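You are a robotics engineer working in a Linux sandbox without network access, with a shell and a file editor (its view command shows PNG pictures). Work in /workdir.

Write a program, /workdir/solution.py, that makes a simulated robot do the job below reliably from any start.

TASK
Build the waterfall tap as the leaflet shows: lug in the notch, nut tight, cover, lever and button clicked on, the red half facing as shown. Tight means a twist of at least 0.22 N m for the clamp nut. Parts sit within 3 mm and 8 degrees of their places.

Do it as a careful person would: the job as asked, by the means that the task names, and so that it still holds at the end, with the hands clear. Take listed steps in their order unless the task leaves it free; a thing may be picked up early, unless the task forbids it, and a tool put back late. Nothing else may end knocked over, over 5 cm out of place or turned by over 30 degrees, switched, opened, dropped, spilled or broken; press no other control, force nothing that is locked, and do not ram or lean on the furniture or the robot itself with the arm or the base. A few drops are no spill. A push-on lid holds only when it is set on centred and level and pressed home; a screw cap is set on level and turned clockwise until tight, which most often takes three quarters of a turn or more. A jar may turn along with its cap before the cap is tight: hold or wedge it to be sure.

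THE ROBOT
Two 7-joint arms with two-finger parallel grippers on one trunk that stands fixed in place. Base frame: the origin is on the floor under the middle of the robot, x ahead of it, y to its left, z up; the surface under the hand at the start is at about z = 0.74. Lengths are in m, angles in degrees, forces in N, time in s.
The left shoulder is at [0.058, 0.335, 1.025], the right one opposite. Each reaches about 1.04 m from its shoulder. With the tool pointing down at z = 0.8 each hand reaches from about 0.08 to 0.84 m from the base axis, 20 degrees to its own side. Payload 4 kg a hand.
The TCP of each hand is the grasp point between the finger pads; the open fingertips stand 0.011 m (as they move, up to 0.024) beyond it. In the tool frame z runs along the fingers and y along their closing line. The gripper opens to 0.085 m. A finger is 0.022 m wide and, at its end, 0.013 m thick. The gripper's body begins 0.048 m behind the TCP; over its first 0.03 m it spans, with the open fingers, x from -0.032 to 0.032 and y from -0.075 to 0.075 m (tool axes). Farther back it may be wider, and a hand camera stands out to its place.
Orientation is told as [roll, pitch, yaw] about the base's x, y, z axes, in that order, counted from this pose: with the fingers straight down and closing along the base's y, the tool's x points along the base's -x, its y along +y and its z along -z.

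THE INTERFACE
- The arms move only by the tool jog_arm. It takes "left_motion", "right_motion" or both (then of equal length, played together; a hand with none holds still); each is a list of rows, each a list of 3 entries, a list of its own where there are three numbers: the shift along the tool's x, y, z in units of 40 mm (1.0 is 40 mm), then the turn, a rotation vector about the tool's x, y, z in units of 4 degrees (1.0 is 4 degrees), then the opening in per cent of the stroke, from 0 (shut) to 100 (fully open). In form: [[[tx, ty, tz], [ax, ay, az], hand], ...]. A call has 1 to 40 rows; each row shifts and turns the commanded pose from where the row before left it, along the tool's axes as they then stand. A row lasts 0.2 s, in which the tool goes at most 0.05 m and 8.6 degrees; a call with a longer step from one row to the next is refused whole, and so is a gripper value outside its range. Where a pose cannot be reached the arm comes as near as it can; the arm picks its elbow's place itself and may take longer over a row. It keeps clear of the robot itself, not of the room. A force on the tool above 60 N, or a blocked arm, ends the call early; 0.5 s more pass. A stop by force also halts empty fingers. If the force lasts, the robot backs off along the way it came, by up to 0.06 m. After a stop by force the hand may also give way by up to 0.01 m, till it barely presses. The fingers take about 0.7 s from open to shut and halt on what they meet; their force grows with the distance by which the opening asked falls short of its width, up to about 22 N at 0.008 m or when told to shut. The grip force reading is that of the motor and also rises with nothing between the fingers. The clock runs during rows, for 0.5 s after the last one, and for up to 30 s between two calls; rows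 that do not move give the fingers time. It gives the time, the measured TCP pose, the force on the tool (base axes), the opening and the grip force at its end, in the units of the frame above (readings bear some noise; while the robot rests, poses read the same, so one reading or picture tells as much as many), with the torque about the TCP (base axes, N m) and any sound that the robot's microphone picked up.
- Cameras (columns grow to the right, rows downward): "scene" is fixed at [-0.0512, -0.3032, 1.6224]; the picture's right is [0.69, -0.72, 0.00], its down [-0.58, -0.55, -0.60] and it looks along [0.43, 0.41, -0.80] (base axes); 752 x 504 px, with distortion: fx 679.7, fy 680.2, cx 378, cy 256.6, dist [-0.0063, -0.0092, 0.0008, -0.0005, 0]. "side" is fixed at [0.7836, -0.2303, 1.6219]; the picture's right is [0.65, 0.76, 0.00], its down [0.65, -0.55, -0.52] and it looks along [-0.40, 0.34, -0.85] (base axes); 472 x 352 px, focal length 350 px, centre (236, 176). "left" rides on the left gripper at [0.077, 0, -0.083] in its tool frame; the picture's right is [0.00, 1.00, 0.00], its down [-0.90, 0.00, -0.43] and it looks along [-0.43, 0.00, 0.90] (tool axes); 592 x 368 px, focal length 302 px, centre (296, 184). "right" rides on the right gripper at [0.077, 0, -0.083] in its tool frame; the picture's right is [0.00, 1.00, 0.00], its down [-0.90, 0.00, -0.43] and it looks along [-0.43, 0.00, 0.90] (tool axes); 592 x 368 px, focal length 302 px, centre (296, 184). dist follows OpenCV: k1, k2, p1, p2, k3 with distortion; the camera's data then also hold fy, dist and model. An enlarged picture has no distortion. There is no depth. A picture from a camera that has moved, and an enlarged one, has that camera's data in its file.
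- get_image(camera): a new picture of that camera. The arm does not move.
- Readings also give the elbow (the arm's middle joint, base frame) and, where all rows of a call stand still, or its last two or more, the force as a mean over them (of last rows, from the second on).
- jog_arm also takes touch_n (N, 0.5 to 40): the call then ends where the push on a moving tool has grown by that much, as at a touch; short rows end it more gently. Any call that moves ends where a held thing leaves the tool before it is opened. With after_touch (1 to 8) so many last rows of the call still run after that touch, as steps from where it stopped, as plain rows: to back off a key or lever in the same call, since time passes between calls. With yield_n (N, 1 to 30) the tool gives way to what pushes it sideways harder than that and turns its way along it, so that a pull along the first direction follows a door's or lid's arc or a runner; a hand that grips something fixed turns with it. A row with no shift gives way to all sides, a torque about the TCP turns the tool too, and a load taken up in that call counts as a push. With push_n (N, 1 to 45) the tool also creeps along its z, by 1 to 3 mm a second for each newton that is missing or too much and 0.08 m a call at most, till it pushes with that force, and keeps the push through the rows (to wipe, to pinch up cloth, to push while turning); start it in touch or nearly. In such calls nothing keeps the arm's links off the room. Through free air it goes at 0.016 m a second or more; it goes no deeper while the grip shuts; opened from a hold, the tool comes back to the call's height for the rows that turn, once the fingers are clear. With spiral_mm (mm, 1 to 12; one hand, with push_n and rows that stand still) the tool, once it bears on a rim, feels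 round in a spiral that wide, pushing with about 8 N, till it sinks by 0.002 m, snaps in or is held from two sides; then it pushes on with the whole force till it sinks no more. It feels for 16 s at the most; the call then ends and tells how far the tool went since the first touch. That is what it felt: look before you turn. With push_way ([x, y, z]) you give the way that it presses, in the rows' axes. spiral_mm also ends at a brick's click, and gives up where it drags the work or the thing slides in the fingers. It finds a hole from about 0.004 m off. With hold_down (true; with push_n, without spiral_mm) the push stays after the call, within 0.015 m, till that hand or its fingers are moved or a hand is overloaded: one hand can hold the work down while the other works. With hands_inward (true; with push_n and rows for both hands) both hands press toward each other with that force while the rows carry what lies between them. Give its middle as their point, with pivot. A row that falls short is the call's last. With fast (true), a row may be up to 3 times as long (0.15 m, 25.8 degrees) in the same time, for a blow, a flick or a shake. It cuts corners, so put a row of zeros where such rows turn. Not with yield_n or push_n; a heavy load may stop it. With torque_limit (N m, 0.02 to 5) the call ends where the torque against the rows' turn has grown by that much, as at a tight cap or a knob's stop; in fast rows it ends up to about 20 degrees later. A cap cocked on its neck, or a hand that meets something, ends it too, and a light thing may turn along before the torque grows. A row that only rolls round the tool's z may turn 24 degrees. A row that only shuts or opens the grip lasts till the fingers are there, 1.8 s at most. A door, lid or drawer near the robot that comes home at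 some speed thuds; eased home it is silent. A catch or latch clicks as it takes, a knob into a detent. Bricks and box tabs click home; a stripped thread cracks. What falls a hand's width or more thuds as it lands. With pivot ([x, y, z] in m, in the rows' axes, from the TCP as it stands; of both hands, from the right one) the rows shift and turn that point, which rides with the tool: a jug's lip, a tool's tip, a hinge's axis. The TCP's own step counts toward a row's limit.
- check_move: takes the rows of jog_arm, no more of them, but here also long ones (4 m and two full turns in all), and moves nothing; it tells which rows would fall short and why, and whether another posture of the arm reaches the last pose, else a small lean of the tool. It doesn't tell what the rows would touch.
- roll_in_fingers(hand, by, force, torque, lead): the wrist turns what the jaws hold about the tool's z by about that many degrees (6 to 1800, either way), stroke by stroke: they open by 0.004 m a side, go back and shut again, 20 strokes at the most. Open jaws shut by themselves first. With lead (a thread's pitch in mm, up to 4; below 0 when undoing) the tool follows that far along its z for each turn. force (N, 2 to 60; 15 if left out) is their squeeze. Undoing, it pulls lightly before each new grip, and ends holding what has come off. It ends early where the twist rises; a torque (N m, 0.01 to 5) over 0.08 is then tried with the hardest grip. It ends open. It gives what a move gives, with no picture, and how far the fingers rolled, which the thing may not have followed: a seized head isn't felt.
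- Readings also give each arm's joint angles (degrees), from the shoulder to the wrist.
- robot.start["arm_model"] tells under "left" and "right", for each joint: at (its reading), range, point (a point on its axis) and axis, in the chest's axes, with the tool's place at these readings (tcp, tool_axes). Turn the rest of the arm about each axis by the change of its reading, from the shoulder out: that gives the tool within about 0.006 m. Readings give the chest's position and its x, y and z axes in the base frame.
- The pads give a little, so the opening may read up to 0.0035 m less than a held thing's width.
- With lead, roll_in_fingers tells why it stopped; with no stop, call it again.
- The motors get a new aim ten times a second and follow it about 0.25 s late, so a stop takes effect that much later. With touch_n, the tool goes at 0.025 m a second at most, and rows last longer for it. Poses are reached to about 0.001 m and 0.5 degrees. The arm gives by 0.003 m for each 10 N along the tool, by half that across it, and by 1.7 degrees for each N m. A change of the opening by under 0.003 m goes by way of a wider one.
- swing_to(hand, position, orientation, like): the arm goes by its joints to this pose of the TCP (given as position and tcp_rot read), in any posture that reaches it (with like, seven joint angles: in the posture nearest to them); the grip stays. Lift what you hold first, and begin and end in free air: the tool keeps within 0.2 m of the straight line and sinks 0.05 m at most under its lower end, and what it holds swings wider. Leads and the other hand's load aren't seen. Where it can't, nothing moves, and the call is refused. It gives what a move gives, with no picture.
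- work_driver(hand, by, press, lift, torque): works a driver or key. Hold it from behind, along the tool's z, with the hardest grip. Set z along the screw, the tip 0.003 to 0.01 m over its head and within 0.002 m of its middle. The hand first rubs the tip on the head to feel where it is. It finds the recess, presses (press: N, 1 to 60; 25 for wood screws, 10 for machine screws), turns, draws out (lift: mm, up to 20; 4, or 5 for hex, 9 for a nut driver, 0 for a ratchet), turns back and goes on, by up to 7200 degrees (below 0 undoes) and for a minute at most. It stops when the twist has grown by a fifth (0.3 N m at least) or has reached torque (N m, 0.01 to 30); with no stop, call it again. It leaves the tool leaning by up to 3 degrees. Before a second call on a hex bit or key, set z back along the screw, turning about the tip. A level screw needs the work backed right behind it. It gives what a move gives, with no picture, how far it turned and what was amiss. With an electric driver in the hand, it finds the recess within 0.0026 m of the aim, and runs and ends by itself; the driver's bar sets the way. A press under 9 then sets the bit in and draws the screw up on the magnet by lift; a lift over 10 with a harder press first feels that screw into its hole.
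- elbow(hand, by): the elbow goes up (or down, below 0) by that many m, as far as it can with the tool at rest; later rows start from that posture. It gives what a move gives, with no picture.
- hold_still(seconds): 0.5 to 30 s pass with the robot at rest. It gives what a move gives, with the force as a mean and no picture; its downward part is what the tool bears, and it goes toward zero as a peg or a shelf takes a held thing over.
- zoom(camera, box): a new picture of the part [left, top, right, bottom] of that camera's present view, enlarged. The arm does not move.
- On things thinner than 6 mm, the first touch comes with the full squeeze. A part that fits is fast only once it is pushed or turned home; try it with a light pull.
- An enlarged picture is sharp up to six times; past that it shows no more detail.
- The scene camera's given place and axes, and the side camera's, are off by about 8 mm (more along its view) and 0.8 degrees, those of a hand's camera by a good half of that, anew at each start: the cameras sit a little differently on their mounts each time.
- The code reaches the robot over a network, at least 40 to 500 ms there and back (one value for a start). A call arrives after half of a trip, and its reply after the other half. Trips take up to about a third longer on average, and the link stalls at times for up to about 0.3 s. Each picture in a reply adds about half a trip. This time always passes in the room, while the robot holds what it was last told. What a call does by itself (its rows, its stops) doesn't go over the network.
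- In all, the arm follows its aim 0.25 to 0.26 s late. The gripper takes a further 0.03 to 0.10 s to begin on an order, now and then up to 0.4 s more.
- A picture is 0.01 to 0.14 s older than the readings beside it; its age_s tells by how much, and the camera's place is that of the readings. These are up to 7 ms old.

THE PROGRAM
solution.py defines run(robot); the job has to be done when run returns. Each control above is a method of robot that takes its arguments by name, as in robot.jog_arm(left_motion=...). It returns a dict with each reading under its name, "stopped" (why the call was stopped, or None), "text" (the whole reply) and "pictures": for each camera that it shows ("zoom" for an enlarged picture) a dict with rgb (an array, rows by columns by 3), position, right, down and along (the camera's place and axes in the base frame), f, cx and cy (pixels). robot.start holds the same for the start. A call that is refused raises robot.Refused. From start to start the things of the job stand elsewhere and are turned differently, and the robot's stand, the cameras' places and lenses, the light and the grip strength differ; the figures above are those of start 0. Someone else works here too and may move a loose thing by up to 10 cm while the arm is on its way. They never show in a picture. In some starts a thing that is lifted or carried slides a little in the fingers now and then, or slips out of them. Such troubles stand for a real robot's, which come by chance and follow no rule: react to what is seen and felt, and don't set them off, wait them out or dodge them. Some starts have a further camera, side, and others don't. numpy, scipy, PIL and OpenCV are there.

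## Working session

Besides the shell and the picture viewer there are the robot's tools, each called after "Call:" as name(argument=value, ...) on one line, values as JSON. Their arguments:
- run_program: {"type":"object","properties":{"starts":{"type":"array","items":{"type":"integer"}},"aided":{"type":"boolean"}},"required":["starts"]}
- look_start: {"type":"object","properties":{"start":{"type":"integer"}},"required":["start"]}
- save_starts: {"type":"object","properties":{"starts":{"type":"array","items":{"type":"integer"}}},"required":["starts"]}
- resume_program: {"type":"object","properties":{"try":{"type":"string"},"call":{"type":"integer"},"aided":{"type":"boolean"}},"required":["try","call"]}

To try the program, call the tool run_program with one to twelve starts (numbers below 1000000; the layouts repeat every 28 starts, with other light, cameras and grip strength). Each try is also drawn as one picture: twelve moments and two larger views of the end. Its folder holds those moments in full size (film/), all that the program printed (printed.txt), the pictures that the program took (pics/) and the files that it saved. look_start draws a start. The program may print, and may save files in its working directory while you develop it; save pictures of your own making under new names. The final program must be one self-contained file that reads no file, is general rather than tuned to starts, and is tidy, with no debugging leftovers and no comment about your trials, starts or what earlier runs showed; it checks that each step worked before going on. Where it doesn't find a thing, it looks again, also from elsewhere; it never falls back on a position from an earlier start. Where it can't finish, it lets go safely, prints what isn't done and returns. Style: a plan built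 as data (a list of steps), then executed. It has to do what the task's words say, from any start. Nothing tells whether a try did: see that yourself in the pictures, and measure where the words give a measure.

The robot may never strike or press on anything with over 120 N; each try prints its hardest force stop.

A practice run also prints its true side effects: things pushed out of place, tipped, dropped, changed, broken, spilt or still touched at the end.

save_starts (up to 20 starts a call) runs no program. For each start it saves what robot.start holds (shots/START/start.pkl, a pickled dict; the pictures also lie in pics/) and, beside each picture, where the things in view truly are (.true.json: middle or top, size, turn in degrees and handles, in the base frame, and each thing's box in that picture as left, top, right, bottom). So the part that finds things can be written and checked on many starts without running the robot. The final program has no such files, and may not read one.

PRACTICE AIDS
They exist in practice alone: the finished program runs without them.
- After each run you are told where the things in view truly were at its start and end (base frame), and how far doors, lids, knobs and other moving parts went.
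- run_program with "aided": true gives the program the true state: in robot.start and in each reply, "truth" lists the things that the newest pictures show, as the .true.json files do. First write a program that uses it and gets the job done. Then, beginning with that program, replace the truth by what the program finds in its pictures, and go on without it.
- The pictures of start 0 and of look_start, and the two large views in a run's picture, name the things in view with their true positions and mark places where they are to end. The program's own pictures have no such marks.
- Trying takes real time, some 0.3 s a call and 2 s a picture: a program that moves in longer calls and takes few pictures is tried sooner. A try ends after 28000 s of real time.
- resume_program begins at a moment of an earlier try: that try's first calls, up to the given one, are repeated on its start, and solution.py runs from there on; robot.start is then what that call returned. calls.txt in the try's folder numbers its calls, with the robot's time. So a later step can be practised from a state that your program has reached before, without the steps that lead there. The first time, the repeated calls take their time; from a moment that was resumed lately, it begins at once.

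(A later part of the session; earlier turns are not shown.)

```bash
cd /workdir; cat src/b_vision.py; cat src/y_debug.py; cat dev/b.sh dev/build.py
```

```text
# ---------------------------------------------------------------- pictures

CAMERA_PLACE = np.array([77.0, 0.0, -83.0])
CAMERA_AXES = np.array([[0, 1, 0], [-0.9026, 0, -0.4306], [-0.4306, 0, 0.9026]]).T
FAINT_EDGE = 0.03


def to_mm(position):
    return np.asarray(position, float) * 1000 - TABLE_HEIGHT * Z


def ramp(value, low, high):
    return np.clip((value - low) / (high - low), 0, 1)


def sample(image, uv):
    """The image's values at these pixel positions, of any array shape."""
    flat = uv.reshape(-1, 2).astype(np.float32)
    grid = np.resize(flat, (len(flat) // 1000 + 1, 1000, 2))
    values = cv2.remap(image, grid, None, cv2.INTER_LINEAR, borderMode=cv2.BORDER_REPLICATE)
    return values.reshape(-1, *image.shape[2:])[:len(flat)].reshape(uv.shape[:-1] + image.shape[2:])


def edge_field(image, faint):
    """Edges as vectors at twice the angle of their normals, nearly of unit length where distinct."""
    gx, gy = (cv2.Sobel(image, cv2.CV_32F, *order, scale=1 / 8) for order in ((1, 0), (0, 1)))
    xx, yy, xy = (gx * gx).sum(2), (gy * gy).sum(2), (gx * gy).sum(2)
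    return np.dstack([xx - yy, 2 * xy]) / (xx + yy + faint ** 2)[..., None]


def thinned(points, count):
    return points[np.random.default_rng(0).permutation(len(points))[:count]]


def doubled(normals):
    return np.stack([normals[..., 0] ** 2 - normals[..., 1] ** 2, 2 * normals[..., 0] * normals[..., 1]], -1)


class View:
    """A hand camera's picture. `mount` holds the camera's error on its hand, shared by all its views."""

    def __init__(self, picture, tool, gap, mount):
        self.tool, self.mount = tool, mount
        self.hand = Body(hand_solids(gap), tool)
        told = pose(to_mm(picture['position']))
        told[:3, :3] = Rotation.from_matrix(np.array([picture[k] for k in ('right', 'down', 'along')]).T).as_matrix()
        self.socket = tool @ pose(CAMERA_PLACE)
        self.aim = inverse(self.socket) @ told
        self.focal, self.centre = picture['f'], np.array([picture['cx'], picture['cy']]) - 0.5
        self.image = np.log(cv2.GaussianBlur(picture['rgb'].astype(np.float32), (0, 0), 1.0) + 25)
        self.size = np.array(self.image.shape[1::-1])
        self.field = edge_field(self.image, FAINT_EDGE)
        self.tints = self.find_tints()

    def find_tints(self):
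        """How surely each pixel has each tint, most of them told against the colour of the table."""
        red, green, blue = np.moveaxis(self.image, 2, 0)
        warmth = red - blue
        wood = (warmth > np.percentile(warmth, 40)) & (green > np.percentile(green, 25))
        r, g, b = np.median(self.image[wood], axis=0)
        return {'red': ramp(red - green - (r - g), 0.2, 0.45),
                'brown': ramp(red - green - (r - g), 0.02, 0.12),
                'blue': ramp(-warmth, 0.25, 0.5),
                'grey': ramp(r - b - warmth, 0.3 * (r - b), 0.7 * (r - b) + 0.02),
                'yellow': ramp(green - blue - (g - b), 0.05, 0.25),
                'dark': ramp(g - green, 0.15, 0.45) * ramp(r - b - warmth, 0, 0.5 * (r - b) + 0.02),
                'pale': ramp(g - green, 0.6, 0.3)}

    @property
    def camera(self):
        return self.socket @ pose(self.mount[:3], self.mount[3:]) @ self.aim

    def project(self, points):
        local = carry(inverse(self.camera), points)
        return self.centre + self.focal * local[..., :2] / np.maximum(local[..., 2:], 1e-3)

    def scale_at(self, point):
        """Pixels to the mm at this point."""
        return self.focal / np.linalg.norm(point - self.camera[:3, 3])

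    def frames(self, uv):
        return ((uv > 2) & (uv < self.size - 3)).all(-1)

    def shows(self, points, bodies):
        """Which points lie in the picture with nothing in front of them."""
        shown = self.frames(self.project(points))
        shown[shown] = in_sight(points[shown], self.camera[:3, 3], bodies)
        shown[shown] = in_sight(points[shown], self.camera[:3, 3], [self.hand], lambda far: far - SIGHT_STEPS[22:])
        return shown

    def edges(self, body, others, spacing):
        """The body's edges that this view can see: points in its frame, pixels, normals and solids' numbers."""
        eye = carry(inverse(body.pose), self.camera[:3, 3])
        edges = np.vstack([at_height(solid.edges(eye, spacing), i) for i, solid in enumerate(body.solids)])
        edges = edges[self.shows(carry(body.pose, edges[:, :3]), [body, *others])]
        uv = self.project(carry(body.pose, edges[:, :3]))
        ways = self.project(carry(body.pose, edges[:, :3] + edges[:, 3:6])) - uv
        broadside = np.linalg.norm(ways, axis=1) > 0.3 * self.scale_at(body.pose[:3, 3])
        return edges[broadside, :3], uv[broadside], unit(ways[broadside, ::-1] * [1, -1]), edges[broadside, 6].astype(int)


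SIGHT_STEPS = np.r_[0.8, 1.5, 2.5, np.arange(4, 40, 2), np.arange(40, 170, 4)]


def in_sight(points, eye, bodies, depths=lambda far: SIGHT_STEPS):
    far = np.linalg.norm(eye - points, axis=1, keepdims=True)
    rays = points[:, None] + unit(eye - points)[:, None] * np.maximum(depths(far), 0)[..., None]
    free = np.ones(len(points), bool)
    for body in bodies:
        free[free] = body.distance(rays[free]).min(axis=1, initial=1) > -0.15
    return free


# ---------------------------------------------------------------- searching the table

class Chart:
    """A part of the table as several views show it from above, at any height."""

    def __init__(self, views, middle, span, margin, cell, screens=()):
        """Things are sought within `span` of the middle and may stand out by `margin`.
        What lies behind the hand or one of the screens in a view doesn't count."""
        self.cell, self.screens, self.border = cell, screens, int(margin / cell) + 2
        halves = [int(half / cell) + self.border for half in np.broadcast_to(span, 2)]
        self.sheet = middle[:2] + cell * np.stack(np.meshgrid(*(np.arange(-n, n + 1) for n in halves)), -1)
        self.grid = self.sheet[self.border:-self.border, self.border:-self.border]
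        self.views, self.layers = views, {}
        self.sources = [self.prepare(view) for view in views]

    def prepare(self, view):
        """The view's colours and tints, smoothed to the cell's size, and where nothing hides the table."""
        clear = np.zeros(view.size[::-1], np.float32)
        clear[3:-3, 3:-3] = 1
        for body in [Body(view.hand.solids[:9], view.tool), *self.screens]:
            for solid in body.solids:
                outline = view.project(carry(body.pose, solid.skin(12)))
                cv2.fillConvexPoly(clear, cv2.convexHull(np.clip(outline, -3e3, 3e3).astype(np.int32)), 0)
        blur = 0.4 * self.cell * view.focal / view.camera[2, 3]
        maps = np.dstack([view.image, *view.tints.values()])
        return cv2.GaussianBlur(maps, (0, 0), blur), cv2.erode(clear, np.ones((3, 3)))

    def layer(self, height):
        """The mean over the views of the edge field and of the tints at this height."""
        if height not in self.layers:
            total, count = 0, 0
            points = np.dstack([self.sheet, np.full(self.sheet.shape[:2], height)])
            for view, (maps, clear) in zip(self.views, self.sources):
                uv = view.project(points).astype(np.float32)
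                weight = cv2.remap(clear, uv, None, cv2.INTER_NEAREST)[..., None]
                flat = cv2.remap(maps, uv, None, cv2.INTER_LINEAR)
                field = cv2.GaussianBlur(edge_field(flat[..., :3].copy(), 0.09), (0, 0), 0.6)
                total, count = total + weight * np.dstack([field, flat[..., 3:]]), count + weight
            mean = np.moveaxis(total / np.maximum(count, 1), 2, 0)
            self.layers[height] = dict(zip(('cos', 'sin', *self.views[0].tints), np.ascontiguousarray(mean)))
        return self.layers[height]

    def pattern(self, body):
        """What the body looks like from above: level edges, points of each tint, and the table round it."""
        eye = body.pose[:3, 3] + 3000 * Z
        edges = np.vstack([s.edges(carry(inverse(body.pose), eye), self.cell) for s in body.solids])
        points, ways = carry(body.pose, edges[:, :3]), edges[:, 3:] @ body.pose[:3, :3].T
        keep = (np.abs(ways[:, 2]) < 0.7) & (points[:, 2] > 2) & in_sight(points, eye, [body])
        patches = {}
        for solid in filter(lambda s: s.tint, body.solids):
            skin = carry(body.pose, solid.skin(1.5 * self.cell, inset=0.5))
            patches.setdefault(solid.tint, []).extend(skin[body.distance(skin + 1.5 * Z) > 1])
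        patches = {tint: np.array(skin)[in_sight(np.array(skin), eye, [body])] for tint, skin in patches.items() if skin}
        outline = cv2.convexHull(body.skin(4)[:, :2].astype(np.float32))[:, 0]
        around = at_height(np.vstack([outline + 9 * heading(angle)[:2] for angle in range(0, 360, 30)]), 0)
        around = around[[cv2.pointPolygonTest(outline, tuple(p[:2]), True) < -7 for p in around]]
        patches = {tint: thinned(skin, 40) for tint, skin in patches.items() if len(skin)}
        return points[keep], unit(ways[keep]), patches, thinned(around, 30)

    def respond(self, points, name, weights=1.0):
        """For every cell, the weighted mean of one map over these points placed there."""
        rows, columns = self.grid.shape[:2]
        total = np.zeros((rows, columns), np.float32)
        corners = np.clip(np.round(points[:, :2] / self.cell).astype(int) + self.border, 0, 2 * self.border)
        for (x, y), height, weight in zip(corners, np.round(points[:, 2] / 3) * 3, np.resize(weights, len(points)).tolist()):
            total += weight * self.layer(height)[name][y:y + rows, x:x + columns]
        return total / len(points)

    def search(self, body, yaws, allowed=None, count=1):
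        """The likeliest poses, with their scores, of a body that rests as given, turned by any of these yaws."""
        points, ways, patches, around = self.pattern(body)
        scores = []
        for yaw in yaws:
            spin = pose(turn=yaw * Z)
            wanted = -doubled(carry(spin, ways))
            edge = sum(self.respond(carry(spin, points), name, wanted[:, i]) for i, name in enumerate(('cos', 'sin')))
            tints = [self.respond(carry(spin, skin), tint) for tint, skin in patches.items()]
            alone = 1 - 0.8 * self.respond(carry(spin, around), 'grey')
            scores.append(edge * alone * (0.25 + 0.75 * np.mean(tints, axis=0) if tints else 1))
        best, which = np.max(scores, axis=0), np.argmax(scores, axis=0)
        if allowed is not None:
            best[~allowed] = -1
        found = []
        for _ in range(count):
            cell = np.unravel_index(best.argmax(), best.shape)
            found.append((best[cell], pose([*self.grid[cell], 0], yaws[which[cell]] * Z) @ body.pose))
            best[np.linalg.norm(self.grid - self.grid[cell], axis=2) < 15] = -1
        return found


# ---------------------------------------------------------------- fitting

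def common_shift(view, uv, normals, reach):
    """The shift in pixels that brings most of these edges onto the picture's edges."""
    stride = max(1.0, reach / 14)
    field = cv2.GaussianBlur(view.field, (0, 0), 0.6 * stride)
    span = np.arange(-reach, reach + stride / 2, stride)
    shifts = np.stack(np.meshgrid(span, span), -1).reshape(-1, 2)
    agreement = (sample(field, uv + shifts[:, None]) * doubled(normals)).sum(2).mean(1)
    return shifts[np.argmax(agreement * (1 - 0.1 * (shifts ** 2).sum(1) / reach ** 2))]


def nearest_edges(view, uv, normals, reach):
    """How far along its normal each edge lies in the picture, and how distinct it is there."""
    span = np.arange(-np.ceil(reach) - 2, np.ceil(reach) + 3)
    lines = uv[:, None] + normals[:, None] * span[:, None]
    sideways = normals[:, None, ::-1] * [1, -1]
    profile = np.mean([sample(view.image, lines + k * sideways) for k in (-2, 0, 2)], axis=0)
    slope = np.linalg.norm(profile[:, 2:] - profile[:, :-2], axis=2) / 2
    before, here, after = slope[:, :-2], slope[:, 1:-1], slope[:, 2:]
    strength = here ** 2 / (here ** 2 + FAINT_EDGE ** 2)
    merit = strength * here ** 0.3 * np.exp(-(span[2:-2] / reach) ** 2) * (here >= before) * (here >= after)
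    pick = np.arange(len(uv)), merit.argmax(1)
    fraction = (after - before)[pick] / (2 * (2 * here - before - after)[pick] + 1e-9)
    return span[2:-2][pick[1]] + np.clip(fraction, -0.5, 0.5), strength[pick] * (merit[pick] > 0)


def fit(views, solids, model, spreads, others=(), slack=3.0, spacing=1.5):
    """Finds the values for which the pose model(values) puts the solids' edges on those in the views.

    The values start at zero and are expected within `spreads`; the edges may lie `slack` mm off.
    The whole outline is shifted into place first, then each solid's, then each bit of edge.
    """
    spreads = np.asarray(spreads, float)
    values = np.zeros(len(spreads))
    stages = [('whole', slack)] + [('solid', r) for r in (5.0, 3.0, 2.0) if r < slack / 3]
    for grain, reach in stages + [('edge', r) for r in (1.6, 1.2, 0.9, 0.7, 0.5, 0.5)]:
        body = Body(solids, model(values))
        marks = []
        for view in views:
            points, uv, normals, owners = view.edges(body, others, spacing)
            scale = view.scale_at(body.pose[:3, 3])
            if len(points) < 8:
                continue
            if grain == 'edge':
                offsets, weights = nearest_edges(view, uv, normals, max(2.0, reach * scale))
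                weights = 4 * weights * np.array([solid.trust for solid in solids])[owners]
            else:
                offsets, weights = np.zeros((2, len(uv)))
                for group in [owners == i for i in set(owners)] if grain == 'solid' else [owners >= 0]:
                    offsets[group] = normals[group] @ common_shift(view, uv[group], normals[group], reach * scale)
                    weights[group] = min(1.0, 30 / group.sum()) * (group.sum() >= 8)
            marks.append((view, points, uv + offsets[:, None] * normals, normals / scale, weights))
        if not marks:
            break

        def misses(trial):
            place = model(trial)
            return np.concatenate([((view.project(carry(place, points)) - goal) * normals).sum(1)
                                   for view, points, goal, normals, _ in marks])

        for _ in range(2):
            miss = misses(values)
            slopes = np.column_stack([misses(values + step) - miss for step in 0.01 * np.eye(len(values))]) / 0.01
            change = np.zeros(len(values))
            for _ in range(6):
                weights = np.concatenate([mark[4] for mark in marks]) / (1 + ((miss + slopes @ change) / (0.4 * reach)) ** 2)
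                change = -np.linalg.solve(slopes.T * weights @ slopes + np.diag(spreads ** -2),
                                          slopes.T * weights @ miss + values / spreads ** 2)
            values = values + change
    return model(values)


def likeness(views, body, others=()):
    """How well the views agree with the body where it is, from 0 to 1: edges in place, and tints."""
    edges, tints = [], {}
    for view in views:
        points, uv, normals, _ = view.edges(body, others, 1.5)
        if len(points):
            reach = max(1.0, 0.5 * view.scale_at(body.pose[:3, 3]))
            lines = uv[:, None] + normals[:, None] * np.linspace(-reach, reach, 5)[:, None]
            edges.extend((sample(view.field, lines) * doubled(normals)[:, None]).sum(2).max(1))
        for solid in filter(lambda s: s.tint, body.solids):
            skin = carry(body.pose, solid.skin(3.0, inset=0.7))
            skin = skin[view.shows(skin, [body, *others])]
            tints.setdefault(solid.tint, []).extend(sample(view.tints[solid.tint], view.project(skin)))
    if len(edges) < 12:
        return 0.0
    tints = [np.mean(values) for values in tints.values() if len(values) > 3]
    return float(np.mean(edges) * (0.5 + 0.5 * np.mean(tints) if tints else 1))


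import pickle, time
DBG = dict(log=[], tag='', truth={}, elbow=[], t0=time.time(), verbose=False, n=0)
SHORT = {'flow comb': 'comb', 'tap cartridge': 'cartridge', 'pop-up rod': 'rod', 'clamp nut': 'nut', 'dome cover': 'cover',
         'mixer lever': 'lever', 'red and blue index button': 'button', 'rod stand': 'stand', 'leaflet': 'leaflet'}
def note_truth(reply):
    for t in reply.get('truth') or []:
        if t['name'] in SHORT: DBG['truth'][SHORT[t['name']]] = dict(t, time=DBG.get('time',0))
def trace(arm, reply):
    note_truth(reply)
    DBG['time'] = reply['time_s']
    DBG['elbow'].append((reply['time_s'], arm.side, reply[arm.side + '_elbow'], reply[arm.side + '_joint angles'], arm.tool[:3, 3].round(), round(arm.twist(arm.tool))))
    known = ('time_s', 'left_', 'right_', 'chest', 'left joints', 'right joints', 'stopped in', 'picture', 'truth', 'zoom')
    extra = ' | '.join(x for x in reply.get('text', '').split('\n') if x and not x.startswith(known))
    if DBG['verbose'] or reply.get('stopped') or 'heard' in extra:
        if not reply.get('pictures'):
            print(f"    [{reply['time_s']:.0f}] {DBG['tag']} {arm.side[0]} {arm.tool[:3,3].round(1)} F{arm.force} gap {arm.gap:.1f} | {(reply.get('stopped') or '').split('; the commanded')[0].replace('the force on the tool changed by as much as was asked', 'touch').replace('stopped in ', '')} | {extra[:300]}")
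def record(arm, reply):
    (name, pic), = reply['pictures'].items(); note_truth(reply)
    DBG['log'].append(dict(tag=DBG['tag'], side=arm.side, name=name, pic={k: v for k, v in pic.items() if k != 'rgb'}, png=cv2.imencode('.png', pic['rgb'])[1],
                           tool=arm.tool.copy(), gap=arm.gap, mount=arm.mount.copy(), truth=reply.get('truth'), time=DBG['time']))
def tag(text): DBG['tag'] = text
def dump(**extra):
    pickle.dump(dict(log=DBG['log'], elbow=DBG['elbow'], **extra), open('log.pkl', 'wb'))
    e = [x for x in DBG['elbow'] if x[1] == 'left']
    print('sim', DBG['time'], 'real', round(time.time() - DBG['t0']), 'pictures', len(DBG['log']), 'calls', len(DBG['elbow']), 'max left elbow y', max(x[2][1] for x in e), 'swings', DBG.get('swings'))
def truth_of(name):
    t = DBG['truth'][name]; c = to_mm(t['centre']); yaw = t['yaw'] - 90
    back = {'lever': 22, 'cartridge': 1.5}.get(name, 0)
    return pose([*(c - back * heading(yaw))[:2], t['foot_top_z'][0] * 1000 - TABLE_HEIGHT], yaw * Z)
np.set_printoptions(precision=1, suppress=True, linewidth=200)
def fmt(a):
    if isinstance(a, np.ndarray) and a.shape == (4, 4): return f'{a[:3,3]}r{turn_of(a)}'
    if isinstance(a, np.ndarray): return np.array2string(a, precision=2)
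    if isinstance(a, (float, np.floating)): return f'{a:.2f}'
    return str(a)
def note(*a): print(f"[{DBG.get('time',0):.0f}]", *map(fmt, a))
def versus(name, place):
    if name not in DBG['truth']: return ''
    t = DBG['truth'][name]; E = truth_of(name); e = (bearing(place[:3, 0]) - bearing(E[:3, 0]) + 180) % 360 - 180
    return f"err {place[:3,3]-E[:3,3]} yaw {e:.0f} tilt {t['tilt']}" + ('' if t['time'] == DBG['time'] else ' (stale)')
def keep(name, body, others, views):
    for l in DBG['log'][-len(views):]: l.setdefault('bodies', []).append((name, body.pose.copy()))
def show_measure(name, views, body, others, score):
    keep(name, body, others, views); note(DBG['tag'], name, 'like', score, body.pose[:3, 3], versus(name, body.pose))
def show_load(load, view, place):
    body = Body(load.part.solids, place); keep(load.name, body, load.others, [view])
    d = inverse(load.arm.tool) @ place; ref = load.held
    true = carry(inverse(load.arm.tool), truth_of(load.name)[:3, 3]).round(1) if load.name in DBG['truth'] else ''
    note('  load', load.name, 'like', likeness([view], body, load.others), 'gap', round(load.arm.gap, 1), 'shift', (d[:3, 3] - ref[:3, 3]).round(1), 'turn', turn_of(d @ inverse(ref)).round(1), 'true', true, versus(load.name, place))
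def show_move(name, body, move):
    t = body.pose @ move.pick; g = move.goal @ move.pick; a = move.arm
    note('plan', name, a.side, 'cost', move.cost, 'pitch', angle_between(t[:3, 2], -Z), 'twists', round(a.twist(t)), round(a.twist(g)), 'len', round(np.linalg.norm(a.to_wrist(t))), round(np.linalg.norm(a.to_wrist(g))))
def show_insert(load, goal):
    note('  insert', load.name, 'off', load.place[:3, 3] - goal[:3, 3], 'F', load.arm.force, 'click', load.arm.clicked)
def show_seated(job, name, arm, body):
    tag('seated ' + name); middle, radius = body.ball(); view = arm.look(middle, radius + 10); others = job.others(name)
    P = fit([view], body.solids, lambda v: pose(v[:3]) @ body.pose @ pose(turn=v[3] * Z), (0.3, 0.3, 5, 3), others, 5.0, 1.0)
    keep(name, Body(body.solids, P), others, [view])
    note('  seated', name, 'like', likeness([view], body, others), likeness([view], Body(body.solids, P), others), 'fit', P[:3, 3] - body.pose[:3, 3], 'vs truth', versus(name, body.pose))

_print = print
def print(*a, **k):
    with open('trace.txt', 'a') as f: _print(*a, **k, file=f)
    if a and str(a[0]).startswith(('SETBACK', 'NO ', 'sim', 'Not done')): _print(*a, **k)
cd /workdir; python3 dev/build.py solution.py dbg src/a_shapes.py src/b_vision.py src/c_arm.py src/d_task.py src/y_debug.py && python3 -c "import solution" && wc -l solution.py
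import sys,glob,re
def build(parts,out,debug=False):
    s=''.join(open(p).read() for p in parts)
    if not debug: s=''.join(l for l in s.splitlines(True) if '#DBG' not in l)
    open(out,'w').write(s)
if __name__=='__main__':
    out=sys.argv[1]; dbg=sys.argv[2]=='dbg'
    build(sys.argv[3:],out,dbg)
```

```bash
cd /workdir; cat dev/lib.py dev/show.py dev/plan1.py; ls runs | tail -30; for s in 2 4 6 7 9 11 12; do echo == $s; grep -n -i -A40 "plan rod" runs/023_start$s/trace.txt | head -14 | cut -c1-230; done
```

```text
import pickle,time,sys,glob,json,os
exec(''.join(open(f'/workdir/src/{n}.py').read() for n in ('a_shapes','b_vision','c_arm')))
SHORT = {'flow comb': 'comb', 'tap cartridge': 'cartridge', 'pop-up rod': 'rod', 'clamp nut': 'nut', 'dome cover': 'cover',
         'mixer lever': 'lever', 'red and blue index button': 'button', 'rod stand': 'stand', 'leaflet': 'leaflet'}
def true_place(t):
    name=SHORT[t['name']]; c = to_mm(t['centre']); yaw = t['yaw'] - 90
    back = {'lever': 22, 'cartridge': 1.5}.get(name, 0)
    return pose([*(c - back * heading(yaw))[:2], t['foot_top_z'][0] * 1000 - TABLE_HEIGHT], yaw * Z)
def load(run,want=None,mounts=None):
    D=pickle.load(open(f'{run}/log.pkl','rb'))
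    mounts=mounts or {'left':np.zeros(6),'right':np.zeros(6)}; V=[]
    truth={}
    for i,l in enumerate(D['log']):
        for t in l['truth'] or []:
            if t['name'] in SHORT: truth[SHORT[t['name']]]=t
        if want and not want(l['tag']): continue
        pic=dict(l['pic'],rgb=cv2.imdecode(l['png'],1))
        v=View(pic,l['tool'],l['gap'],mounts[l['side']]); v.tag=l['tag']; v.side=l['side']; v.rgb=pic['rgb']; v.truth=dict(truth); v.index=i; v.logged_mount=l['mount']; V.append(v)
    D['truth']=truth
    return D,V,mounts
def draw(v,bodies,others=(),spacing=1.5,text='',scale=1):
    im=cv2.resize(v.rgb[:,:,::-1],None,fx=scale,fy=scale,interpolation=cv2.INTER_CUBIC)
    for b in bodies:
        for u in v.edges(b,[o for o in [*others,*bodies] if o is not b],spacing)[1]:
            cv2.circle(im,tuple(np.round(((u+0.5)*scale-0.5)*8).astype(int)),9,(0,255,0) if b is bodies[0] else (255,0,255),-1,cv2.LINE_AA,3)
    cv2.putText(im,text,(4,20),0,0.65,(0,0,255),2)
    return im
def sheet(ims,cols,out='v/a.png',scale=1):
    ims=[cv2.resize(i,None,fx=scale,fy=scale,interpolation=cv2.INTER_AREA) for i in ims]
    while len(ims)%cols: ims.append(0*ims[0])
    cv2.imwrite(out,np.vstack([np.hstack(ims[i:i+cols]) for i in range(0,len(ims),cols)]))
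def runs(n): return sorted(glob.glob(f'runs/{n}_start*'),key=lambda r:int(r.split('start')[1]))
np.set_printoptions(precision=2,suppress=True,linewidth=200)
MODELS=dict(comb=COMB,cartridge=CARTRIDGE,nut=NUT,cover=COVER,lever=LEVER,button=BUTTON,rod=ROD,stand=STAND)
def cals():
    C=pickle.load(open('dev/cal019.pkl','rb')); C.update(pickle.load(open('dev/cal017.pkl','rb'))); return C
exec(open('dev/lib.py').read())
# show.py run pattern[,pattern] [cols] [scale] [from:to]
run=sys.argv[1] if '/' in sys.argv[1] else 'runs/'+sys.argv[1]; pats=sys.argv[2].split(',')
D,V,M=load(run,lambda t:any(p in t for p in pats)); ims=[]
if len(sys.argv)>5: V=eval(f'V[{sys.argv[5]}]')
for v in V:
    v.mount=v.logged_mount; l=D['log'][v.index]
    bs=[Body(MODELS[n],P) for n,P in l.get('bodies',[])]
    ims.append(draw(v,bs,[Body(TAP,D['things']['tap'])],2.0,f"{v.index} {v.tag} {l['time']:.0f}"))
sheet(ims,int(sys.argv[3]) if len(sys.argv)>3 else 3,scale=float(sys.argv[4]) if len(sys.argv)>4 else 0.9)
exec(open('dev/lib.py').read())
exec(open('src/d_task.py').read()); exec(open('src/y_debug.py').read())
class R: pass
def mkjob(r,T):
    n=int(r.split('start')[1]); rb=R(); rb.start=pickle.load(open(f'shots/{n}/start.pkl','rb'))
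    job=Job(rb); D,V,_=load(r,lambda t:False); tr=D['truth']; job.things['tap']=Body(TAP,T)
    t=tr['leaflet']; job.things['leaflet']=Body(LEAFLET,pose(to_mm(t['centre'])*[1,1,0],(t['yaw']+90)*Z)@pose(-96.5*X)@pose(turn=LEAFLET_LEAN*Y))
    for k in PARTS: job.things[k]=Body(PARTS[k].solids,true_place(tr[k]))
    return job
def one(r):
    job=mkjob(r,C[r][0]); o=r[9:]
    globals()['show_move']=lambda *a:None
    for k in ('comb','cartridge','nut','cover','lever','button','rod'):
        t0=time.time(); seat=job.tap@pose(PARTS[k].seat)
        try:
            m=job.plan_move(k,seat); t=job.things[k].pose@m.pick
            o+=f" | {k[:3]} {m.arm.side[0]} {m.cost:.1f} p{angle_between(t[:3,2],-Z):.0f} {time.time()-t0:.0f}s"
        except Setback: o+=f' | {k} NONE {time.time()-t0:.0f}s'
        job.things[k]=Body(PARTS[k].solids,raised(seat,-6*(k=='nut')))
    print(o,flush=True)
if __name__=='__main__':
    C=cals(); todo={int(r.split('start')[1]):r for r in C}
    from multiprocessing import Pool
    Pool(2).map(one,[todo[int(n)] for n in sys.argv[1].split(',')] if len(sys.argv)>1 else [todo[n] for n in sorted(todo)],1)
017_start3
017_start7
017_start8
018_start1
019_start1
019_start11
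019_start12
019_start13
019_start14
019_start16
019_start4
019_start5
019_start6
019_start9
020_start1
020_start3
021_start3
022_start3
023_start0
023_start10
023_start11
023_start12
023_start13
023_start2
023_start4
023_start5
023_start6
023_start7
023_start8
023_start9
== 2
82:[726] plan rod right cost 5.27 pitch 1.20 twists 42 -48 len 604 623
83-[734] pick rod rod like 0.71 [423.78 127.03   4.01] err [-1.2  0.   0. ] yaw -175 tilt 2
84-[752]   load rod like 0.78 gap 13.90 shift [-5.2  0.7 -0.2] turn [-1.3 -3.6  0. ] true [ -6.6   1.7 102. ] err [ 0.8 -4.8  0.1] yaw -175 tilt 2
85-[761]   load rod like 0.77 gap 13.90 shift [-0.3  0.6 -1.3] turn [-0.2 -0.3 -0. ] true [ -8.6   1.4 101.8] err [-3.4 -0.4  1. ] yaw -175 tilt 3
86-    [774] insert rod r [551.2  18.9 154.1] F[0.3 0.3 0.3] gap 13.9 | row 5 (right hand): touch | 
87-[774]   load rod like 0.78 gap 13.90 shift [-0.7 -0.4  0.1] turn [ 0.3 -0.4  0. ] true [ -9.    1.1 102.7] err [-3.6 -0.4  1.9] yaw -175 tilt 4
88-[774]   insert rod off [-0.86 -0.06 38.33] F [0.3 0.3 0.3] click False
89-    [793] insert rod r [549.   16.4 151.5] F[-0.4  0.1  0. ] gap 13.4 | row 3 (right hand): touch | 
90-[793]   load rod like 0.77 gap 13.40 shift [-2.8 -1.4 -2.8] turn [ 1.2 -2.   0.1] true [ -7.7   1.7 100.2] err [-7.7  1.7  2. ] yaw 177 tilt 6
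91-[793]   insert rod off [-5.97  0.02 38.43] F [-0.4  0.1  0. ] click False
92-    [813] insert rod r [546.   14.3 149.1] F[-0.2 -0.4  0.6] gap 13.4 | row 4 (right hand): touch | 
93-[813]   load rod like 0.69 gap 13.40 shift [ 0.4  0.  -2.8] turn [0.  0.1 0. ] true [-8.2  1.7 97.8] err [-6.8  1.7  2.4] yaw 176 tilt 7
94-[813]   insert rod off [-8.06 -2.01 38.82] F [-0.2 -0.4  0.6] click False
95-    [823] insert rod r [544.9  10.9 140. ] F[ 1.2 -1.1 -0.6] gap 13.4 | row 3 (right hand): it sank and bears again, or is held from two sides | the right tool went since the first touch: [-0.0006, -0.0033, -0.009]
== 4
74:[664] plan rod left cost 5.04 pitch 12.59 twists 54 -129 len 389 601
75-[676] pick rod rod like 0.96 [453.14 193.42   4.  ] err [0.1 0.4 0. ] yaw -150 tilt 2
76-[692]   load rod like 0.79 gap 14.00 shift [ 1.1 -0.3  0.2] turn [0.8 0.8 0.2] true [-16.8   0.2 101. ] err [1.1 1.  0. ] yaw -150 tilt 3
77-[704]   load rod like 0.68 gap 14.00 shift [-0.2 -1.7 -0.4] turn [ 0.4 -0.2  0.1] true [-16.   -1.3 101.3] err [-0.2 -0.9  0.5] yaw -150 tilt 0
78-    [718] insert rod l [452.3 -29.5 116.4] F[ 0.3 -1.9 -0.2] gap 14.0 | row 23 (left hand): touch | 
79-[718]   load rod like 0.00 gap 14.00 shift [-0. -0.  0.] turn [ 0. -0.  0.] true [-15.4  -2.  101.4] err [ 0.4 -0.2  0.4] yaw -151 tilt 1
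80-SETBACK set the rod into its guide: the rod is not seen in the fingers
81-    [733] recover l [449.6 189.8 106.8] F[-0.2 -0.2  0.9] gap 14.0 | row 25 (left hand): touch | 
82-[772] find stand stand like 0.72 [454.07 193.3    0.  ] err [0.1 0.3 0. ] yaw -150 tilt 0
83-[772] find stand rod like 0.77 [454.64 192.89   4.01] err [0.6 0.9 0. ] yaw -151 tilt 2
84:[772] plan rod right cost 5.17 pitch 1.92 twists 40 -50 len 662 515
85-[789] pick rod rod like 0.72 [454.14 192.65   4.  ] err [ 0.1  0.6 -0. ] yaw -151 tilt 2
86-[804]   load rod like 0.77 gap 13.60 shift [-5.8 -0.6 -0.2] turn [-0.3 -3.8 -0. ] true [ -6.   -0.5 101.1] err [ 1.1 -5.1 -0. ] yaw -151 tilt 2
87-[812]   load rod like 0.82 gap 13.60 shift [-0.3  1.5  0.5] turn [-0.5 -0.2 -0. ] true [ -8.   -0.5 101.7] err [-3.5 -1.2  0.1] yaw -151 tilt 4
== 6
82:[697] plan rod left cost 5.85 pitch 1.74 twists -39 42 len 653 644
83-[714] pick rod rod like 0.72 [681.33 246.76   4.01] err [-0.7  1.8  0. ] yaw 161 tilt 2
84-[732]   load rod like 0.81 gap 13.80 shift [-5.8  0.4 -0.2] turn [-0.1 -3.9 -0. ] true [ -4.2  -0.3 102.4] err [-3.9  5.6  0.4] yaw 161 tilt 2
85-[740]   load rod like 0.76 gap 13.80 shift [-1.3 -0.1 -0.2] turn [-0.2 -0.9 -0. ] true [ -8.3   0.  101.8] err [-4.  -0.2 -0.6] yaw 161 tilt 4
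86-    [746] insert rod l [602.1  19.8 154.4] F[-0.2  0.1  0.4] gap 13.8 | row 5 (left hand): touch | 
87-[746]   load rod like 0.72 gap 13.80 shift [1.6 0.3 0.1] turn [0.1 1.1 0. ] true [ -9.2  -0.  103. ] err [-1.7 -0.6  0.7] yaw 161 tilt 5
88-[746]   insert rod off [ 1.9  -0.25 37.61] F [-0.2  0.1  0.4] click False
89-    [758] insert rod l [602.4  24.  115. ] F[-0.6  0.5  0.6] gap 13.8 | row 3 (left hand): it sank and bears again, or is held from two sides | the left tool went since the first touch: [0.0002, 0.0046, -0.0394]
90-[760]   load rod like 0.78 gap 13.80 shift [ 2.7 -0.1 -0.7] turn [-0.1  1.8 -0. ] true [ -7.6   1.5 101.7] err [-0.5  1.   0.3] yaw 160 tilt 9
91-[760]   insert rod off [ 7.05  6.35 -0.82] F [-0.2  0.3  4.2] click False
92-    [762] insert rod l [601.8  24.4 112.6] F[-0.3 -0.5 -0.7] gap 29.5 |  | heard: thud
93-[765]   seated rod like 0.19 0.08 fit [-0.1   0.47  4.36] vs truth err [-127.6  -59.3   21.1] yaw -24 tilt 87
94-sim 770.1 real 803 pictures 70 calls 223 max left elbow y 0.3936 swings 6
== 7
78:[682] plan rod right cost 5.39 pitch 13.37 twists 33 133 len 611 629
79-[694] pick rod rod like 0.91 [486.53 163.35   4.01] err [-0.5  0.3  0. ] yaw 176 tilt 2
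80-[711]   load rod like 0.74 gap 13.90 shift [ 0.1 -0.2  0. ] turn [-0.9 -0.1 -0.2] true [-18.    1.  103.1] err [-0.6  0.5  0. ] yaw 176 tilt 2
81-[720]   load rod like 0.63 gap 13.90 shift [-3.7 -1.4 -0.2] turn [ 1.  -2.5  0.3] true [-17.5   0.9 103.3] err [ 3.8 -2.  -0.6] yaw 177 tilt 1
82-    [732] insert rod r [504.2  21.  156. ] F[ 0.5 -0.3  0.5] gap 13.9 | row 5 (right hand): touch | 
83-[732]   load rod like 0.76 gap 13.90 shift [-0.5  0.8 -1.5] turn [-0.6 -0.6 -0.2] true [-19.3  -0.2 103.5] err [ 3.  -0.1  1.3] yaw 176 tilt 4
84-[732]   insert rod off [ 1.96  1.17 38.68] F [ 0.5 -0.3  0.5] click False
85-    [751] insert rod r [507.1  19.3 152.3] F[ 0.3 -0.3  1.3] gap 13.6 | row 3 (right hand): touch | 
86-[751]   load rod like 0.68 gap 13.60 shift [-3.1  0.2  1.3] turn [-0.1 -1.9  0. ] true [-16.5  -0.2 100.4] err [ 7.5  0.1 -4.5] yaw 169 tilt 7
87-[751]   insert rod off [ 8.49  0.37 32.94] F [ 0.3 -0.3  1.3] click False
88-    [766] insert rod r [506.7  19.8 143.1] F[0.3 0.2 0.9] gap 13.6 | row 3 (right hand): it sank and bears again, or is held from two sides | the right tool went since the first touch: [0.0002, 0.0005, -0.0089]
89-    [767] insert rod r [507.   19.8 143. ] F[ 0.1 -0.7 -0.6] gap 13.6 | row 4 (right hand): touch | 
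90-[767]   load rod like 0.31 gap 13.60 shift [-4.3 -0.7  1.6] turn [ 0.4 -2.5  0.1] true [-14.6  -1.   97.6] err [ 12.3   0.3 -10.4] yaw 167 tilt 12
91-[767]   insert rod off [10.26 -0.39 21.04] F [ 0.1 -0.7 -0.6] click False
== 9
74:[602] plan rod right cost 5.75 pitch 12.85 twists 26 143 len 665 629
75-[612] pick rod rod like 0.93 [587.73 133.38   4.01] err [-1.3  0.4  0. ] yaw 154 tilt 2
76-[622]   load rod like 0.74 gap 13.90 shift [1.8 0.2 0.4] turn [-0.1  1.2 -0. ] true [-16.9   1.4 101.6] err [-0.6  2.1  0. ] yaw 154 tilt 2
77-[631]   load rod like 0.64 gap 13.90 shift [-0.7  0.7 -0.8] turn [-0.3 -0.6 -0.1] true [-16.5  -0.4 102.3] err [-0.5  1.4  1.2] yaw 154 tilt 1
78-    [645] insert rod r [551.7 -80.9 117.1] F[-0.9  1.   0.3] gap 13.9 | row 25 (right hand): touch | 
79-[645]   load rod like 0.00 gap 13.90 shift [-0.  0. -0.] turn [-0. -0.  0.] true [-15.8  -0.1 102. ] err [0.2 1.  0.7] yaw 155 tilt 1
80-SETBACK set the rod into its guide: the rod is not seen in the fingers
81-    [657] recover r [589.6 128.1 106.7] F[-0.7  0.5  0.7] gap 13.9 | row 25 (right hand): touch | 
82-SETBACK set the rod into its guide: the arm fell short
83-sim 664.6 real 719 pictures 66 calls 224 max left elbow y 0.3893 swings 6
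== 11
93:[788] plan rod left cost 5.09 pitch 11.01 twists 53 39 len 378 590
94-[796] pick rod rod like 0.81 [361.1  319.98   3.99] err [ 0.1  1.  -0. ] yaw -155 tilt 2
95-[807]   load rod like 0.81 gap 14.00 shift [-7.8  0.3  1.3] turn [ 0.1 -5.1 -0.1] true [ 16.4   0.2 102.3] err [-5.2 -4.8  0.2] yaw -155 tilt 2
96-[815]   load rod like 0.79 gap 14.00 shift [-0.6 -0.7  0.2] turn [ 0.3 -0.4 -0. ] true [ 14.2  -1.  102.7] err [-5.4 -0.2 -0.2] yaw -156 tilt 6
97-    [824] insert rod l [500.9  70.8 116.6] F[1.4 0.  0.3] gap 14.0 | row 26 (left hand): touch | 
98-[824]   load rod like 0.60 gap 14.00 shift [ 3.5 -1.7 -1.7] turn [ 1.5  2.5 -0.1] true [ 16.8  -0.6 102.4] err [-4.4  1.9  1. ] yaw -156 tilt 11
99-[824]   insert rod off [ 4.26  1.87 -0.29] F [1.4 0.  0.3] click False
100-[829]   seated rod like 0.57 0.62 fit [ 0.01  0.5  -2.44] vs truth err [-8.6  0.1  1.2] yaw -156 tilt 11
101-sim 837.3 real 881 pictures 93 calls 286 max left elbow y 0.5409 swings 8
== 12
79:[661] plan rod right cost 5.02 pitch 1.62 twists 43 -45 len 602 491
80-[672] pick rod rod like 0.70 [431.37 117.01   4.  ] err [-0.6  1.  -0. ] yaw 169 tilt 2
81-[688]   load rod like 0.80 gap 14.00 shift [-4.3 -0.6 -0.1] turn [-0.  -2.6  0. ] true [ -7.4   1.4 101. ] err [-0.1 -3.3  0. ] yaw 169 tilt 2
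82-[696]   load rod like 0.77 gap 14.00 shift [-1.1  0.1 -1.3] turn [-0.4 -0.8 -0. ] true [ -7.8   0.4 101.5] err [-3.9 -0.1  1.6] yaw 169 tilt 3
83-    [707] insert rod r [453.  -81.4 153.3] F[-0.2  0.2  0.7] gap 14.0 | row 5 (right hand): touch | 
84-[707]   load rod like 0.75 gap 14.00 shift [1.3 1.1 0.3] turn [-0.6  0.9 -0.1] true [ -8.5   1.1 101. ] err [-1.9 -0.6  1. ] yaw 169 tilt 3
85-[707]   insert rod off [ 1.6  -1.32 37.97] F [-0.2  0.2  0.7] click False
86-    [726] insert rod r [450.6 -82.2 150. ] F[ 0.3 -0.1 -0.1] gap 13.6 | row 3 (right hand): touch | 
87-[726]   load rod like 0.70 gap 13.60 shift [-3.  -1.4 -4.2] turn [ 1.  -2.2  0.1] true [-8.3  1.2 98.7] err [-5.2  1.   2.6] yaw 175 tilt 5
88-[726]   insert rod off [-2.66 -0.75 38.6 ] F [ 0.3 -0.1 -0.1] click False
89-    [745] insert rod r [452.3 -82.  147.3] F[-0.6 -1.   1. ] gap 13.6 | row 2 (right hand): touch | 
90-[745]   load rod like 0.74 gap 13.60 shift [-0.6  0.  -3.1] turn [-0.1 -0.5 -0. ] true [-8.9  0.4 96. ] err [-5.2  0.2  3.1] yaw 176 tilt 4
91-[745]   insert rod off [-2.72 -0.53 39.07] F [-0.6 -1.   1. ] click False
92-    [758] insert rod r [453.4 -77.5 107.3] F[ 0.1 -0.1  0.4] gap 13.6 | row 3 (right hand): it sank and bears again, or is held from two sides | the right tool went since the first touch: [0.0011, 0.0049, -0.0401]
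```

```bash
cd /workdir; export OMP_NUM_THREADS=1 OPENBLAS_NUM_THREADS=1; python3 dev/show.py 023_start2 "pick rod,insert rod" 3 0.9 0:6; cp v/a.png v/r2.png;  python3 dev/show.py 023_start11 "pick rod,insert rod,seated rod" 3 0.9 0:6; cp v/a.png v/r11.png; python3 dev/show.py 023_start4 "pick rod,insert rod,seated rod" 3 0.9 0:6; cp v/a.png v/r4.png
```

```text
(no output)
```

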